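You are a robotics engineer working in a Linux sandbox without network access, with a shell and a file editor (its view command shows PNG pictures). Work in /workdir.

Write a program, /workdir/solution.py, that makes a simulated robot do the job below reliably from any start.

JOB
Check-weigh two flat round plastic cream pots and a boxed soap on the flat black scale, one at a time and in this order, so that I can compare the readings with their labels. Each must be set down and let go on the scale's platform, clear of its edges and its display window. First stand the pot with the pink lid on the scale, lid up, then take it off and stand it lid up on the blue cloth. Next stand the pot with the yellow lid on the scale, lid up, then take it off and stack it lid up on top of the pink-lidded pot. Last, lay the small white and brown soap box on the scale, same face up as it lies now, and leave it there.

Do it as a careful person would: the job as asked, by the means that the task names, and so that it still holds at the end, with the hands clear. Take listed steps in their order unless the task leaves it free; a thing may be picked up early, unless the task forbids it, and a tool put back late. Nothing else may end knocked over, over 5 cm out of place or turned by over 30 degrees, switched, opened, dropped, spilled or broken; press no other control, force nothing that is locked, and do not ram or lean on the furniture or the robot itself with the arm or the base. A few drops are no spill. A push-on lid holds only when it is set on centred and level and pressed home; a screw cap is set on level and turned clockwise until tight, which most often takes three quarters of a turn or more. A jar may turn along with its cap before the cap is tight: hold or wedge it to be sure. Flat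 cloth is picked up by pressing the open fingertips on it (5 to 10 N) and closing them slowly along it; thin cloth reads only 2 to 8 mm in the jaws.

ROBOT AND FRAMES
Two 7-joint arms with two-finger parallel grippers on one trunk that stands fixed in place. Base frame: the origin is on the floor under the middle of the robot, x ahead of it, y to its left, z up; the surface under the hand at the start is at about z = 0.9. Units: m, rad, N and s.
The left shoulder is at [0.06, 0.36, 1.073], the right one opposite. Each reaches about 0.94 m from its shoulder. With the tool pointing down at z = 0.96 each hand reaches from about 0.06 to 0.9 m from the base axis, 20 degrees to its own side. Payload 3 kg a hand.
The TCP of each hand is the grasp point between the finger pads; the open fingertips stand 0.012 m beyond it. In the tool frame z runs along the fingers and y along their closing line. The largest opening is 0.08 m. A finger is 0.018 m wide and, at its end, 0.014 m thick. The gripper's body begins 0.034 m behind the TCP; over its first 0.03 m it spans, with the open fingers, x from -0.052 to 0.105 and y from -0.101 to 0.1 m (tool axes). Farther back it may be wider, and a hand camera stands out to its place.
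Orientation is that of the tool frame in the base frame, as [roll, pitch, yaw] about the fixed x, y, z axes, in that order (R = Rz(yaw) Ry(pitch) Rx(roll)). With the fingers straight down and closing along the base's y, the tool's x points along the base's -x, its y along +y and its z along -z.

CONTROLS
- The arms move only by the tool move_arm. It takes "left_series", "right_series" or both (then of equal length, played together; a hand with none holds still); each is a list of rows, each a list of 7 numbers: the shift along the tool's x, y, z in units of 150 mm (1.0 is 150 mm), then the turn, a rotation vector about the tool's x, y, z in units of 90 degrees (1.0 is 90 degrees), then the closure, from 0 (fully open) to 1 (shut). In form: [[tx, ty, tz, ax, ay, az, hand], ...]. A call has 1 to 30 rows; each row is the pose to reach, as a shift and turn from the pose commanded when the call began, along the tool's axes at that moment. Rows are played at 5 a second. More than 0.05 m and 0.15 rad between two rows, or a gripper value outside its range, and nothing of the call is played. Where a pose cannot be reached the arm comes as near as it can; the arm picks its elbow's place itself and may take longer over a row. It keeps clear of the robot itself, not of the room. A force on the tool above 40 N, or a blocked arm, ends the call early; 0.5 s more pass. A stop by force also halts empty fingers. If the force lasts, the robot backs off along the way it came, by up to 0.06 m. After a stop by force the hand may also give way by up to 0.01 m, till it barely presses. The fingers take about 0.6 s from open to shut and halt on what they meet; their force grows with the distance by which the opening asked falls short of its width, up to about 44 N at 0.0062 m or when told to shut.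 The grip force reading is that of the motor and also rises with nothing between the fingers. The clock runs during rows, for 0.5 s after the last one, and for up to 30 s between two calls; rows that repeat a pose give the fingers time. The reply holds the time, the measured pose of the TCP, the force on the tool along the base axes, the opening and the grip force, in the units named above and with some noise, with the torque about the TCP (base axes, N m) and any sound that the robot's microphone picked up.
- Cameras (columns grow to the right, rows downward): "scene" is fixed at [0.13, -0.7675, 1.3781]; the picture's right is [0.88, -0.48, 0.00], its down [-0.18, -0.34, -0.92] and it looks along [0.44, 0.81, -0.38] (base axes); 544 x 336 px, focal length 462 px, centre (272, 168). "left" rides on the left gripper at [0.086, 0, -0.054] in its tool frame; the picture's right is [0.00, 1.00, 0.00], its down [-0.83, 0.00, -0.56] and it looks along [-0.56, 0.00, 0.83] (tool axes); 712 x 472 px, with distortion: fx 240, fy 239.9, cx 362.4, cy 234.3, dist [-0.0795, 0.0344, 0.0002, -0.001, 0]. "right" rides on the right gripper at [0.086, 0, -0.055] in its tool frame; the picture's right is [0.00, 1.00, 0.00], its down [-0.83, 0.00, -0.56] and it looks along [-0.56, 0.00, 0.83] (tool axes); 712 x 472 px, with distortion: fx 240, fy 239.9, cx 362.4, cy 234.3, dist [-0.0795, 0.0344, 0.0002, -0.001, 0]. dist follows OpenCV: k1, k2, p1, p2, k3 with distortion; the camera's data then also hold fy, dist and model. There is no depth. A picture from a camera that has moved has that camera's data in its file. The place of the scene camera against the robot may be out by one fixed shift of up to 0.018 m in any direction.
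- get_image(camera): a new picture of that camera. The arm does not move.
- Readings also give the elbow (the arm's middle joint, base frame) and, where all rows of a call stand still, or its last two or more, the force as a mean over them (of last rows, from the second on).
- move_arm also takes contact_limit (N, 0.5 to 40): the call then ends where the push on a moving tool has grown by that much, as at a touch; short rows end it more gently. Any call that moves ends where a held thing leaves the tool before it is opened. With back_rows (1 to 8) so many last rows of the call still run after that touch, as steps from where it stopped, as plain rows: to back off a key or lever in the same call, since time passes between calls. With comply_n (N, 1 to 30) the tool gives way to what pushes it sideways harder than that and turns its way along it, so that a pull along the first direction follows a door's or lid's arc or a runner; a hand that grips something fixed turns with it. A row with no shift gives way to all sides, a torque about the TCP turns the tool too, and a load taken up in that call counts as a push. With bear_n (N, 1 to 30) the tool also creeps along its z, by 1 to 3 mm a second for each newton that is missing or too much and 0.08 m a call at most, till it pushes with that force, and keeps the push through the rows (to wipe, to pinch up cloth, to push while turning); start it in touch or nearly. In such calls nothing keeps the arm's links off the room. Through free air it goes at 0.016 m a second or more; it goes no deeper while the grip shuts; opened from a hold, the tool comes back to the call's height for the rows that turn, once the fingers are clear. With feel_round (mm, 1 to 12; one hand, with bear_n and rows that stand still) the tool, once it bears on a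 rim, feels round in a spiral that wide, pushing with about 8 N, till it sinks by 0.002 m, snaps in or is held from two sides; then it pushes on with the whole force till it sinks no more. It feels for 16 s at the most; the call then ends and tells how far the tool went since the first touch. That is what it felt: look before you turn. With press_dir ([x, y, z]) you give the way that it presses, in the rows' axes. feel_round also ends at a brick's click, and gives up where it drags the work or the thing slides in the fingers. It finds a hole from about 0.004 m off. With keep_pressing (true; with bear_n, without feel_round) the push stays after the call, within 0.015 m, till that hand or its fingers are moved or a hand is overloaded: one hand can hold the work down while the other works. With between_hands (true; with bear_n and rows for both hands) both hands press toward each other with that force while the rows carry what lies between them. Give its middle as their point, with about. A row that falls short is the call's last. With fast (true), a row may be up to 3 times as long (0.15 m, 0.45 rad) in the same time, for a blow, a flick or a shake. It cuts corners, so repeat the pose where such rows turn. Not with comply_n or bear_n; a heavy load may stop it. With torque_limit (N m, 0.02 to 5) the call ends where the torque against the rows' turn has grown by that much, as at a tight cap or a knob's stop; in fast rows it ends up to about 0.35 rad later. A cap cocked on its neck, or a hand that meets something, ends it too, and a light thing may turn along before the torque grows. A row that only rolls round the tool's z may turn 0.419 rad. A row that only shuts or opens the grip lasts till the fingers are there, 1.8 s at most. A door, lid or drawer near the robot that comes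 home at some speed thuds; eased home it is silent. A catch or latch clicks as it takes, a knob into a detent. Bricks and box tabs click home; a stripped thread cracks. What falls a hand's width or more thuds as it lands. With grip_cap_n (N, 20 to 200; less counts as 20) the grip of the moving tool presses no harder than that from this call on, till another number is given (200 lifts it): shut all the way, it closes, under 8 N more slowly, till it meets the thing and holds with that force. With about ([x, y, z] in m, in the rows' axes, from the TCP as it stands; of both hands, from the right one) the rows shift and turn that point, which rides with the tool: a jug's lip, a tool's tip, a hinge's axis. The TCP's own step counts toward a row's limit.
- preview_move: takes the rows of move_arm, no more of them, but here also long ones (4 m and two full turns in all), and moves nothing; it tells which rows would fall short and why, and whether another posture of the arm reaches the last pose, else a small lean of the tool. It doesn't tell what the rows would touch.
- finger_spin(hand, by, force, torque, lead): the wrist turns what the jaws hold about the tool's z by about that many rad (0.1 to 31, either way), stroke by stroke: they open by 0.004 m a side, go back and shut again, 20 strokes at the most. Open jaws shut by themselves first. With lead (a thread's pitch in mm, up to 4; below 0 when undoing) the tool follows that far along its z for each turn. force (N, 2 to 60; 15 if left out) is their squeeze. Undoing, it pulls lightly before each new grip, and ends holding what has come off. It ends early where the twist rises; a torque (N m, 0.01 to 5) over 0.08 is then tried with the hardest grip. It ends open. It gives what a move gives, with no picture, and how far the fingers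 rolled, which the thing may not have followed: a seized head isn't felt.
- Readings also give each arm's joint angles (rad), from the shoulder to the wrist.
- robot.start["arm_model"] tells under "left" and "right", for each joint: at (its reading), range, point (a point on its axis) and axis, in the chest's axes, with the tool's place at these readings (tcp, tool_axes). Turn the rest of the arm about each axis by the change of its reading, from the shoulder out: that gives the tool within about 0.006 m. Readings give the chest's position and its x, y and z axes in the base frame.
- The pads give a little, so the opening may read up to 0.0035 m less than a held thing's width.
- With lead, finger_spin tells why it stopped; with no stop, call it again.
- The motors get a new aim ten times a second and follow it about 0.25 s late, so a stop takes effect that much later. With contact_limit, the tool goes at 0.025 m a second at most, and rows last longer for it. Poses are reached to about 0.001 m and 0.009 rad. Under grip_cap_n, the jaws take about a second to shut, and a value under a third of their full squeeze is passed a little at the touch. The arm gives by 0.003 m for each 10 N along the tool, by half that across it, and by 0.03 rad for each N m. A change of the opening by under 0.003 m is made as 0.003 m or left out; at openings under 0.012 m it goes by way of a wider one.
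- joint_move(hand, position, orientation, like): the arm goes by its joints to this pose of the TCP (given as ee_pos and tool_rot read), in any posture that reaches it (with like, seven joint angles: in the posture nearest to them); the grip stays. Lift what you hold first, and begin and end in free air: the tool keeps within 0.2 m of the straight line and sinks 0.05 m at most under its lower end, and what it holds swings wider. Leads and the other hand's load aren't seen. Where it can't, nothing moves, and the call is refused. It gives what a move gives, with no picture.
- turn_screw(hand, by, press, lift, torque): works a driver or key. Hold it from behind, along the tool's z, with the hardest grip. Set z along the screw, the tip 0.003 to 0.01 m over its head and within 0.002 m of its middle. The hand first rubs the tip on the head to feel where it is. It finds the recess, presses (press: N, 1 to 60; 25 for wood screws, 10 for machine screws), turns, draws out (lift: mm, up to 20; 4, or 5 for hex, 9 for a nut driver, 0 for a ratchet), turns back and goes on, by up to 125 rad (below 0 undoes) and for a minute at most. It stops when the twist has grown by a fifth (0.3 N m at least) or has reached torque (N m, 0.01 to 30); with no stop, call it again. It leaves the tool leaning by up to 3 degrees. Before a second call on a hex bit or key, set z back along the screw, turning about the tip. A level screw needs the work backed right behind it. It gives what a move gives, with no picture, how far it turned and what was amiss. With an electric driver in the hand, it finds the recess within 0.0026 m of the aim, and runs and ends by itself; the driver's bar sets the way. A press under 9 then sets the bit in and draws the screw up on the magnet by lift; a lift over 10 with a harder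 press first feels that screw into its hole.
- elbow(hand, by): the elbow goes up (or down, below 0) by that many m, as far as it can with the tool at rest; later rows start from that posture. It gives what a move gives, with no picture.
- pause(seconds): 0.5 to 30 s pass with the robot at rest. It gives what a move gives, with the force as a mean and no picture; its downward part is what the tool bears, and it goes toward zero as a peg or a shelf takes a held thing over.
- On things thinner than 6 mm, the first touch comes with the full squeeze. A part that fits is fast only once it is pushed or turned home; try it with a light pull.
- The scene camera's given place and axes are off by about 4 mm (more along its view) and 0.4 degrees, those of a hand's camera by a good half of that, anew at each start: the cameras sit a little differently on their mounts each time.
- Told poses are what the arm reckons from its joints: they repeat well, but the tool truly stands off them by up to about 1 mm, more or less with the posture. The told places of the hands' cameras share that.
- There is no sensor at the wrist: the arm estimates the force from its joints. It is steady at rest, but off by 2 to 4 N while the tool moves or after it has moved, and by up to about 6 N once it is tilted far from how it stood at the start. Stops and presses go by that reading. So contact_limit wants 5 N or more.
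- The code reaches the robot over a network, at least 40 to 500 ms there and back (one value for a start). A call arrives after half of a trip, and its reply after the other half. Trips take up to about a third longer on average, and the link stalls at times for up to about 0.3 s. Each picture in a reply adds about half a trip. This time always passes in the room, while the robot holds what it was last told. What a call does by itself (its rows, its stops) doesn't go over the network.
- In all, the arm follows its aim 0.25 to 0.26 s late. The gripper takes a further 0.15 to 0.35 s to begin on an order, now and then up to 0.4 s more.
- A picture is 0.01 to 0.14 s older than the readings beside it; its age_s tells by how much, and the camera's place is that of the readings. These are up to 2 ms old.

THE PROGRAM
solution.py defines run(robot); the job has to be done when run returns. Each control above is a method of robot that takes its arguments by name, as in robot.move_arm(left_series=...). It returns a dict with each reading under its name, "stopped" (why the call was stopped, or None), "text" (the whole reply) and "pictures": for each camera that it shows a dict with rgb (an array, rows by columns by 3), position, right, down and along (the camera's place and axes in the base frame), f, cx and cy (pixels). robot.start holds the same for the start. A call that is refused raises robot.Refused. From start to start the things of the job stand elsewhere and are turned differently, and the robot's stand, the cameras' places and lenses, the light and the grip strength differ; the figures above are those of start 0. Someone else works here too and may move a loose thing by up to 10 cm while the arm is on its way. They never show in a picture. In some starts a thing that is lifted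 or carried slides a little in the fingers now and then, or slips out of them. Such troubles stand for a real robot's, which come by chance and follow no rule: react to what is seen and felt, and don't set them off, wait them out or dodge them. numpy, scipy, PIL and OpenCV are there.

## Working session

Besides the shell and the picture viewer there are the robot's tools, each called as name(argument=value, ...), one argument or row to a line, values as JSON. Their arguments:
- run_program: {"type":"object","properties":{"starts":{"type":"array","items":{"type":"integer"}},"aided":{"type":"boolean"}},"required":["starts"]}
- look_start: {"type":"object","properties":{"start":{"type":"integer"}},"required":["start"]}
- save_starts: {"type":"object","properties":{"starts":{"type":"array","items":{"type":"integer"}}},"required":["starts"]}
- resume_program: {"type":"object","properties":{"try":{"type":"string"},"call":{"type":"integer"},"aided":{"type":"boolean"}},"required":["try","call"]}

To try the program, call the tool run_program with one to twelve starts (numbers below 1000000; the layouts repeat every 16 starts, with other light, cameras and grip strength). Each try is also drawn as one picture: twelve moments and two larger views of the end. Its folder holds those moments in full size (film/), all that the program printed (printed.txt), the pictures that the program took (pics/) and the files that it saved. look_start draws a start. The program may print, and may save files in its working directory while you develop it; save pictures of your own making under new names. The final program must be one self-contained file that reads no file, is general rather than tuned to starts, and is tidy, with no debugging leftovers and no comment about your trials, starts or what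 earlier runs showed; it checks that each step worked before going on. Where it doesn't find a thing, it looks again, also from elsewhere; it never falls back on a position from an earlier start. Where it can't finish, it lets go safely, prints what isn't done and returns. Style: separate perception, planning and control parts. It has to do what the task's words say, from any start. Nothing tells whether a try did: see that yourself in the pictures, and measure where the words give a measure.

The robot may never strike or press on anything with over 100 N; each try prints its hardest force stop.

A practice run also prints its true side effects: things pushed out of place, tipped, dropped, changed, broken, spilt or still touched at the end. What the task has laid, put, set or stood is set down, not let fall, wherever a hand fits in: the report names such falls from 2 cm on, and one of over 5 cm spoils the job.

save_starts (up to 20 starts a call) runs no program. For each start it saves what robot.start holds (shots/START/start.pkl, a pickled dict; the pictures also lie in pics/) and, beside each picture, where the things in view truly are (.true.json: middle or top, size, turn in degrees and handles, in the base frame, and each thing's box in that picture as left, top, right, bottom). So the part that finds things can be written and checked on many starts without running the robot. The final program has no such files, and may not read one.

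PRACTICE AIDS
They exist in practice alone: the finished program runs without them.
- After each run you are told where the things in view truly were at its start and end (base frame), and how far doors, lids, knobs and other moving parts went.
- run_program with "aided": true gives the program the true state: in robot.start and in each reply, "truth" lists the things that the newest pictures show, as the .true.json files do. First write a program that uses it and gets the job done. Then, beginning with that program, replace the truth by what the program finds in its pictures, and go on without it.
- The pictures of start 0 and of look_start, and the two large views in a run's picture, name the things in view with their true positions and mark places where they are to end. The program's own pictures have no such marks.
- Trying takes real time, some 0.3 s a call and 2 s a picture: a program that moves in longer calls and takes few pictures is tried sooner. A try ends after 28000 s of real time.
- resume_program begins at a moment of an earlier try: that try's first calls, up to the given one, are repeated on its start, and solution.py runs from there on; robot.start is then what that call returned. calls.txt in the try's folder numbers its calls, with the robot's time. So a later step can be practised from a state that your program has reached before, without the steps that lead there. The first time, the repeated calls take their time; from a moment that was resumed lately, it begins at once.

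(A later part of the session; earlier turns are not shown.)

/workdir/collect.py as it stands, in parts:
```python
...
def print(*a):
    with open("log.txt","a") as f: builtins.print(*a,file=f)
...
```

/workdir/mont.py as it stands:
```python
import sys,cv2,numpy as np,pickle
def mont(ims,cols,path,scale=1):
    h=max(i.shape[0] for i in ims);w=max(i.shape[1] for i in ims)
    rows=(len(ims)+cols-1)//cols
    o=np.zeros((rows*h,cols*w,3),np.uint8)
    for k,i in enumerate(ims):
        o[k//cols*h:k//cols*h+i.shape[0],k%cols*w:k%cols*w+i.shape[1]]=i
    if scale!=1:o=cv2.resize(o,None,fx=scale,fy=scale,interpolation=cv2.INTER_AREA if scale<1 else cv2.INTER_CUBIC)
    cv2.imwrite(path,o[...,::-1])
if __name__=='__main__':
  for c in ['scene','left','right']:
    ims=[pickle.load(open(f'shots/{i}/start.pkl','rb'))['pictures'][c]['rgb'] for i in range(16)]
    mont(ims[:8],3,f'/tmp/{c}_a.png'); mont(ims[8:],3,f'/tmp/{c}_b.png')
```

```bash
cd /workdir && python3 verify.py 'runs/018_*'; python3 - <<'EOF'
import glob
for r in sorted(glob.glob('runs/018_*')):
    L=[l.split() for l in open(r+'/calls.txt') if l[0].isdigit()]
    t=[float(l[1]) for l in L]; n=[l[3] for l in L]; out=[]
    for i in range(3,len(L)-1):
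        if n[i]=='pause' and n[i+1]!='get_image' and n[i-1]!='get_image':
            out.append('%s:%s'%(L[i][0],'/'.join('%.1f%s'%(t[k]-t[k-1],'' if n[k]=='move_arm' else 'i') for k in (i-2,i-1))))
    print(r,' '.join(out))
EOF
sed -n '108,126p' runs/018_start46/calls.txt | tr '\n' ';'
```

```text
runs/018_start1008 clearance mm [82, 76, 58] moved []
runs/018_start2017 clearance mm [82, 78, 58] moved []
runs/018_start3026 clearance mm [78, 80, 61] moved []
runs/018_start40 clearance mm [78, 86, 66] moved []
runs/018_start4035 clearance mm [81, 82, 62] moved []
runs/018_start41 clearance mm [82, 86, 64] moved []
runs/018_start42 clearance mm [79, 77, 58] moved []
runs/018_start43 clearance mm [70, 71, 60] moved []
runs/018_start44 clearance mm [78, 76, 60] moved []
runs/018_start45 clearance mm [76, 81, 64] moved []
runs/018_start46 clearance mm [82, 85, 66] moved [('soap box', '/150_left.png', array([-0.006, -0.043])), ('soap box', '/153_left.png', array([-0.004, -0.045]))]
runs/018_start47 clearance mm [80, 77, 60] moved []
runs/018_start1008 37:1.0/3.4 55:4.0/2.5 72:1.0/3.6 99:0.2i/4.0 120:1.0/3.6
runs/018_start2017 38:1.1/3.6 58:4.0/2.7 74:1.2/3.7 101:0.3i/3.7 121:2.9/3.4
runs/018_start3026 39:2.4/1.4 58:3.8/2.3 75:0.9/3.6 102:0.1i/3.7 122:2.9/3.5
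runs/018_start40 39:1.0/3.5 58:4.0/2.3 75:0.9/3.6 102:0.2i/3.9 123:1.0/3.5
runs/018_start4035 38:0.8/3.3 56:3.8/2.4 73:0.7/3.4 100:0.1i/3.6 120:3.2/3.4
runs/018_start41 37:3.1/3.4 56:3.7/2.4 74:0.8/3.4 103:0.1i/3.4 124:0.7/3.4
runs/018_start42 39:0.8/3.0 57:3.8/2.3 76:2.1/1.5 101:0.2i/3.5 121:2.7/3.4
runs/018_start43 38:0.8/3.6 57:3.9/2.4 74:0.8/3.6 101:0.2i/3.7 121:2.9/3.4
runs/018_start44 38:1.0/3.7 57:4.0/2.5 73:4.4/3.6 98:0.3i/3.7 119:1.0/3.6
runs/018_start45 39:0.7/3.5 59:3.8/2.3 76:0.8/3.4 104:0.1i/3.4 124:3.0/3.2
runs/018_start46 37:3.2/3.4 56:3.8/2.5 72:4.2/3.5 97:0.1i/3.7 116:1.4/1.7 133:3.0/3.2
runs/018_start47 38:0.9/3.7 57:4.0/2.5 73:4.4/3.5 100:0.3i/3.6 121:0.9/3.4
108 190.5 s pause;109 190.8 s get_image;110 192.3 s move_arm;111 196.6 s move_arm;112 200.6 s move_arm;113 202.4 s move_arm;114 203.8 s move_arm;115 205.5 s move_arm;116 207.1 s pause;117 208.3 s move_arm;118 210.1 s move_arm;119 211.9 s move_arm;120 213.8 s move_arm;121 214.9 s pause;122 215.1 s get_image;123 218.4 s move_arm;124 219.5 s pause;125 219.6 s get_image;126 221.1 s move_arm;
```

View /tmp/v.png

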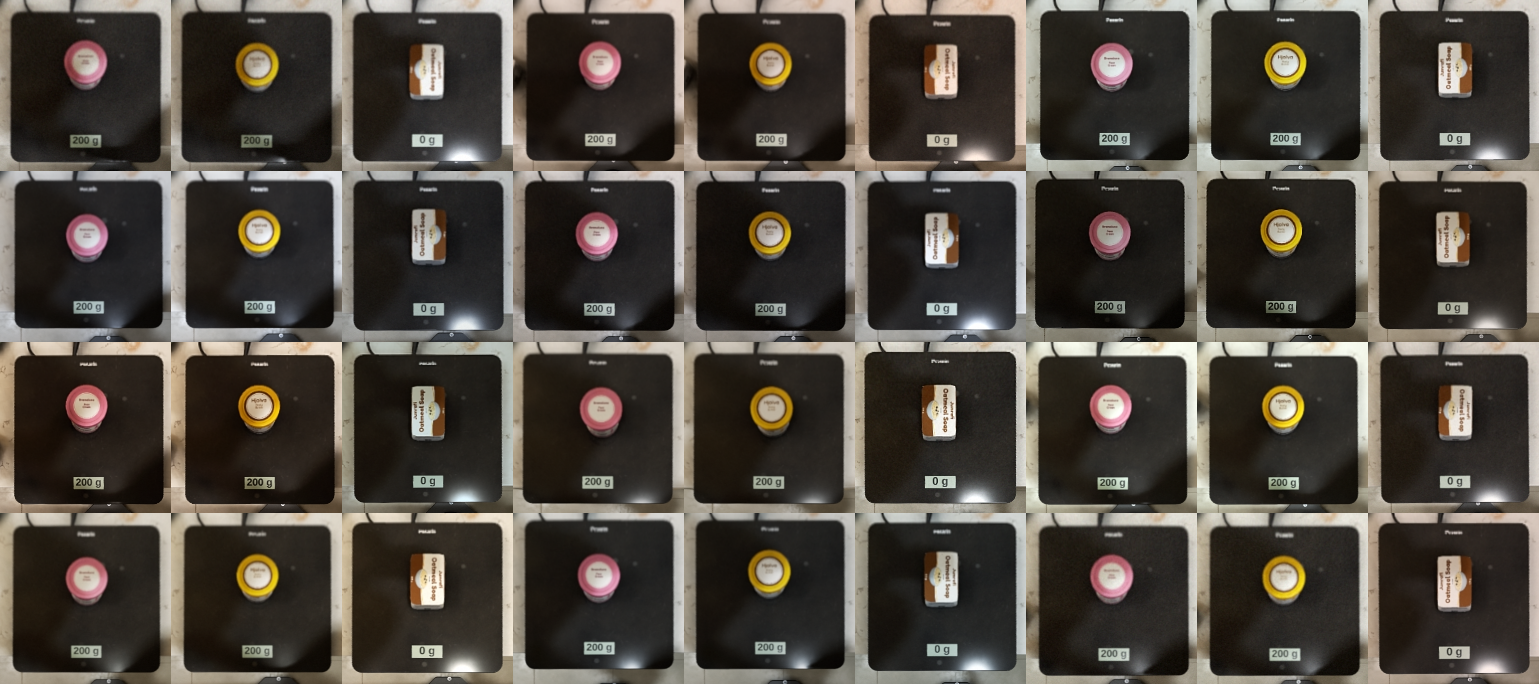

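```bash
cd /workdir && cp solution.py /tmp/deliver.py && cat > solution.py <<'EOF'
def run(robot):
    s=robot.start
    for h in ('left','right'): print(h,s[h+'_ee_pos'],s[h+'_gripper_width'],s[h+'_ft_force'])
    print(s['stopped'],[l for l in s['text'].split('\n') if 'sound' in l or 'hear' in l])
    for c in ('left','right'):
        r=robot.get_image(camera=c)
        print([(t['name'],t['centre'],t.get('tilt'),t.get('foot_top_z')) for t in r.get('truth',[]) if 'soap box' in t['name'] or 'jar' in t['name']])
EOF
```

```text
(no output)
```

resume_program(
  try="018_start46",
  call=115,
  aided=true,
)

```text
start 46: the program ran to its end; ended at 206 s after 2 calls; force stops 0; side effects: soap box was let fall 5 cm into its place; picture: runs/019_start46/film.png
truly, at the start (base frame, m): face cream jar middle [0.54, -0.2, 0.925], turned -90.0 degrees; bathroom scale pan top [0.575, 0.105, 0.924], turned -90.0 degrees; blue cleaning cloth middle [0.835, -0.44, 0.903], its own corners [[0.727, -0.308, 0.909], [0.702, -0.54, 0.903], [0.937, -0.562, 0.905], [0.96, -0.335, 0.904]], 100% lying open; small cream jar middle [0.58, -0.34, 0.925], turned -90.0 degrees; soap box middle [0.637, 0.399, 0.917], turned -120.0 degrees; lid middle [0.58, -0.34, 0.948], turned -90.0 degrees; bathroom scale middle [0.557, 0.105, 0.912], turned -90.0 degrees; dryer switch middle [0.833, 0.11, 0.957], slid to -0.0 (shut 0.0, open 0.012); sapphire ring middle [0.788, 0.313, 0.906], turned -50.0 degrees; ring dish middle [0.78, 0.33, 0.909], turned -90.0 degrees; gold band ring middle [0.775, 0.344, 0.906], turned -50.0 degrees; lid middle [0.54, -0.2, 0.948], turned -90.0 degrees; hair dryer middle [0.826, 0.065, 0.931], turned -90.0 degrees; cleaner start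 key middle [0.859, 0.458, 0.97], slid to -0.0 (shut 0.0, open 0.002); gold bangle middle [0.75, 0.5, 0.902], turned -50.0 degrees; cleaner lid middle [0.927, 0.5, 1.01], turned to -0.0 degrees (shut 0.0, open 100.0)
truly, at the end (base frame, m): face cream jar middle [0.81, -0.436, 0.929], turned -90.0 degrees; bathroom scale pan top [0.575, 0.105, 0.924], turned -90.0 degrees; blue cleaning cloth middle [0.835, -0.44, 0.903], its own corners [[0.727, -0.308, 0.909], [0.702, -0.54, 0.903], [0.937, -0.562, 0.905], [0.96, -0.335, 0.904]], 100% lying open; small cream jar middle [0.811, -0.436, 0.982], turned -90.0 degrees; soap box middle [0.63, 0.355, 0.917], turned -128.0 degrees; gold band ring middle [0.775, 0.344, 0.906], turned -50.0 degrees; ring dish middle [0.78, 0.33, 0.909], turned -90.0 degrees; sapphire ring middle [0.788, 0.313, 0.906], turned -50.0 degrees; bathroom scale middle [0.557, 0.105, 0.912], turned -90.0 degrees; gold bangle middle [0.75, 0.5, 0.902], turned -50.0 degrees; dryer switch middle [0.833, 0.11, 0.957], slid to -0.0 (shut 0.0, open 0.012); cleaner start key middle [0.859, 0.458, 0.97], slid to -0.0 (shut 0.0, open 0.002); hair dryer middle [0.826, 0.065, 0.931], turned -90.0 degrees; cleaner lid middle [0.927, 0.5, 1.01], turned to -0.0 degrees (shut 0.0, open 100.0); ultrasonic cleaner middle [0.93, 0.5, 0.952], turned -90.0 degrees; tumbler middle [0.76, 0.66, 0.946], turned -90.0 degrees
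truly, parts that move: dryer switch slides from 0 (shut) to 12 (open) mm: -0 at the start, -0 to -0 on the way, -0 at the end; cleaner start key slides from 0 (shut) to 2 (open) mm: -0 at the start, -0 to -0 on the way, -0 at the end; cleaner lid turns from 0 (shut) to 100 (open) degrees: -0 at the start, -0 to -0 on the way, -0 at the end
left [0.6152, 0.291, 0.9662] 0.0435 [-2.3, -0.3, -0.9]
right [0.4198, -0.3006, 1.2013] 0.0799 [-0.2, -0.4, 0.2]
stopped in row 5 (left hand): the held thing left the tool; the commanded pose is now the measured one []
[('face cream jar', [0.81, -0.436, 0.929], 0, [0.904, 0.953]), ('small cream jar', [0.811, -0.436, 0.982], 0, [0.957, 1.006]), ('soap box', [0.63, 0.355, 0.917], 0, [0.9, 0.934])]
[('face cream jar', [0.81, -0.436, 0.929], 0, [0.904, 0.953]), ('small cream jar', [0.811, -0.436, 0.982], 0, [0.957, 1.006]), ('soap box', [0.63, 0.355, 0.917], 0, [0.9, 0.934])]
```

resume_program(
  try="018_start42",
  call=75,
  aided=true,
)

```text
start 42: the program ran to its end; ended at 127 s after 2 calls; force stops 0; side effects: cream jar is still touched; picture: runs/020_start42/film.png
truly, at the start (base frame, m): face cream jar middle [0.44, -0.15, 0.925], turned -90.0 degrees; bathroom scale pan top [0.475, 0.155, 0.924], turned -90.0 degrees; blue cleaning cloth middle [0.735, -0.39, 0.903], its own corners [[0.627, -0.258, 0.909], [0.602, -0.49, 0.903], [0.837, -0.512, 0.905], [0.86, -0.285, 0.904]], 100% lying open; small cream jar middle [0.48, -0.29, 0.925], turned -90.0 degrees; soap box middle [0.414, 0.394, 0.917], turned -28.0 degrees; lid middle [0.48, -0.29, 0.948], turned -90.0 degrees; bathroom scale middle [0.457, 0.155, 0.912], turned -90.0 degrees; lid middle [0.44, -0.15, 0.948], turned -90.0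 degrees; dryer switch middle [0.733, 0.16, 0.957], slid to -0.0 (shut 0.0, open 0.012); sapphire ring middle [0.688, 0.363, 0.906], turned -50.0 degrees; ring dish middle [0.68, 0.38, 0.909], turned -90.0 degrees; gold band ring middle [0.675, 0.394, 0.906], turned -50.0 degrees; hair dryer middle [0.726, 0.114, 0.931], turned -90.0 degrees; comb middle [0.74, -0.145, 0.902], turned -38.0 degrees; cleaner start key middle [0.759, 0.508, 0.97], slid to -0.0 (shut 0.0, open 0.002); orange toothbrush middle [0.716, -0.077, 0.904], turned 65.0 degrees
truly, at the end (base frame, m): face cream jar middle [0.733, -0.397, 0.929], turned -91.0 degrees; bathroom scale pan top [0.475, 0.155, 0.924], turned -90.0 degrees; blue cleaning cloth middle [0.735, -0.39, 0.903], its own corners [[0.627, -0.258, 0.909], [0.602, -0.49, 0.903], [0.837, -0.512, 0.905], [0.86, -0.285, 0.904]], 100% lying open; small cream jar middle [0.478, 0.152, 0.949], turned -89.0 degrees; soap box middle [0.414, 0.394, 0.917], turned -28.0 degrees; lid middle [0.478, 0.152, 0.972], turned -89.0 degrees; bathroom scale middle [0.457, 0.155, 0.912], turned -90.0 degrees; dryer switch middle [0.733, 0.16, 0.957], slid to -0.0 (shut 0.0, open 0.012); sapphire ring middle [0.688, 0.363, 0.906], turned -50.0 degrees; hair dryer middle [0.726, 0.114, 0.931], turned -90.0 degrees; ring dish middle [0.68, 0.38, 0.909], turned -90.0 degrees; gold band ring middle [0.675, 0.394, 0.906], turned -50.0 degrees; orange toothbrush middle [0.716, -0.077, 0.904], turned 65.0 degrees; gold bangle middle [0.65, 0.55, 0.902], turned -50.0 degrees; comb middle [0.74, -0.145, 0.902], turned -38.0 degrees; tumbler middle [0.66, 0.71, 0.946], turned -90.0 degrees
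truly, parts that move: dryer switch slides from 0 (shut) to 12 (open) mm: -0 at the start, -0 to -0 on the way, -0 at the end; cleaner start key slides from 0 (shut) to 2 (open) mm: -0 at the start, -0 to -0 on the way, -0 at the end; spray bottle trigger turns from 0 (shut) to 20 (open) degrees: -0 at the start, -0 to -0 on the way, -0 at the end
left [0.4003, 0.5203, 1.2008] 0.0799 [-0.2, -0.9, 1.1]
right [0.4771, 0.1519, 0.9619] 0.0632 [0.7, -1.4, 1.6]
stopped in row 4 (right hand): the force on the tool changed by as much as was asked; the commanded pose now lies on the row's line, as far along as the tool got []
[('face cream jar', [0.733, -0.397, 0.929], 0, [0.904, 0.954]), ('small cream jar', [0.478, 0.152, 0.949], 0, [0.924, 0.973]), ('soap box', [0.414, 0.394, 0.917], 0, [0.9, 0.934])]
[('face cream jar', [0.733, -0.397, 0.929], 0, [0.904, 0.954]), ('small cream jar', [0.478, 0.152, 0.949], 0, [0.924, 0.973]), ('soap box', [0.414, 0.394, 0.917], 0, [0.9, 0.934])]
```

resume_program(
  try="018_start3026",
  call=38,
  aided=true,
)

```text
start 3026: the program ran to its end; ended at 53 s after 2 calls; force stops 0; side effects: night cream is still touched; picture: runs/021_start3026/film.png
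truly, at the start (base frame, m): face cream jar middle [0.49, -0.2, 0.925], turned -90.0 degrees; bathroom scale pan top [0.525, 0.105, 0.924], turned -90.0 degrees; blue cleaning cloth middle [0.785, -0.44, 0.903], its own corners [[0.677, -0.309, 0.909], [0.652, -0.54, 0.903], [0.887, -0.562, 0.905], [0.91, -0.335, 0.904]], 100% lying open; small cream jar middle [0.53, -0.34, 0.925], turned -90.0 degrees; soap box middle [0.454, 0.358, 0.917], turned 0.0 degrees; lid middle [0.53, -0.34, 0.948], turned -90.0 degrees; lid middle [0.49, -0.2, 0.948], turned -90.0 degrees; dryer switch middle [0.783, 0.11, 0.957], slid to -0.0 (shut 0.0, open 0.012); bathroom scale middle [0.507, 0.105, 0.912], turned -90.0 degrees; sapphire ring middle [0.738, 0.313, 0.906], turned -50.0 degrees; ring dish middle [0.73, 0.33, 0.909], turned -90.0 degrees; gold band ring middle [0.725, 0.344, 0.906], turned -50.0 degrees; hair dryer middle [0.776, 0.064, 0.931], turned -90.0 degrees; cleaner start key middle [0.809, 0.458, 0.97], slid to -0.0 (shut 0.0, open 0.002); gold bangle middle [0.7, 0.5, 0.902], turned -50.0 degrees; dryer cord middle [0.944, 0.139, 0.929]
truly, at the end (base frame, m): face cream jar middle [0.525, 0.111, 0.949], turned -90.0 degrees; bathroom scale pan top [0.525, 0.105, 0.924], turned -90.0 degrees; blue cleaning cloth middle [0.785, -0.44, 0.903], its own corners [[0.677, -0.309, 0.909], [0.652, -0.54, 0.903], [0.887, -0.562, 0.905], [0.91, -0.335, 0.904]], 100% lying open; small cream jar middle [0.53, -0.34, 0.925], turned -90.0 degrees; soap box middle [0.454, 0.358, 0.917], turned 0.0 degrees; lid middle [0.525, 0.111, 0.972], turned -90.0 degrees; bathroom scale middle [0.507, 0.105, 0.912], turned -90.0 degrees; dryer switch middle [0.783, 0.11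, 0.957], slid to -0.0 (shut 0.0, open 0.012); sapphire ring middle [0.738, 0.313, 0.906], turned -50.0 degrees; ring dish middle [0.73, 0.33, 0.909], turned -90.0 degrees; hair dryer middle [0.776, 0.064, 0.931], turned -90.0 degrees; gold band ring middle [0.725, 0.344, 0.906], turned -50.0 degrees; orange toothbrush middle [0.766, -0.127, 0.904], turned 65.0 degrees; top dressing drawer middle [0.609, 0.423, 0.768], slid to 0.0 (shut 0.0, open 0.42); comb middle [0.79, -0.195, 0.902], turned -38.0 degrees; dryer cord middle [0.944, 0.139, 0.929]
truly, parts that move: dryer switch slides from 0 (shut) to 12 (open) mm: -0 at the start, -0 to -0 on the way, -0 at the end; cleaner start key slides from 0 (shut) to 2 (open) mm: -0 at the start, -0 to -0 on the way, -0 at the end; top dressing drawer slides from 0 (shut) to 420 (open) mm: 0 at the start, 0 to 0 on the way, 0 at the end
left [0.4002, 0.5198, 1.1999] 0.0801 [-0.6, 0.9, 2.4]
right [0.5259, 0.1105, 0.9615] 0.0632 [0.4, -0.9, 0.2]
stopped in row 4 (right hand): the force on the tool changed by as much as was asked; the commanded pose now lies on the row's line, as far along as the tool got []
[('face cream jar', [0.525, 0.111, 0.949], 0, [0.924, 0.973]), ('small cream jar', [0.53, -0.34, 0.925], 0, [0.9, 0.949]), ('soap box', [0.454, 0.358, 0.917], 0, [0.9, 0.934])]
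[('face cream jar', [0.525, 0.111, 0.949], 0, [0.924, 0.973]), ('small cream jar', [0.53, -0.34, 0.925], 0, [0.9, 0.949]), ('soap box', [0.454, 0.358, 0.917], 0, [0.9, 0.934])]
```

```bash
cd /workdir && cp /tmp/deliver.py solution.py && cmp solution.py final.py && cmp solution.py runs/018_start46/solution.py && md5sum solution.py
```

```text
30b51fed1e72e7f4db4918c6c08beb6a  solution.py
```

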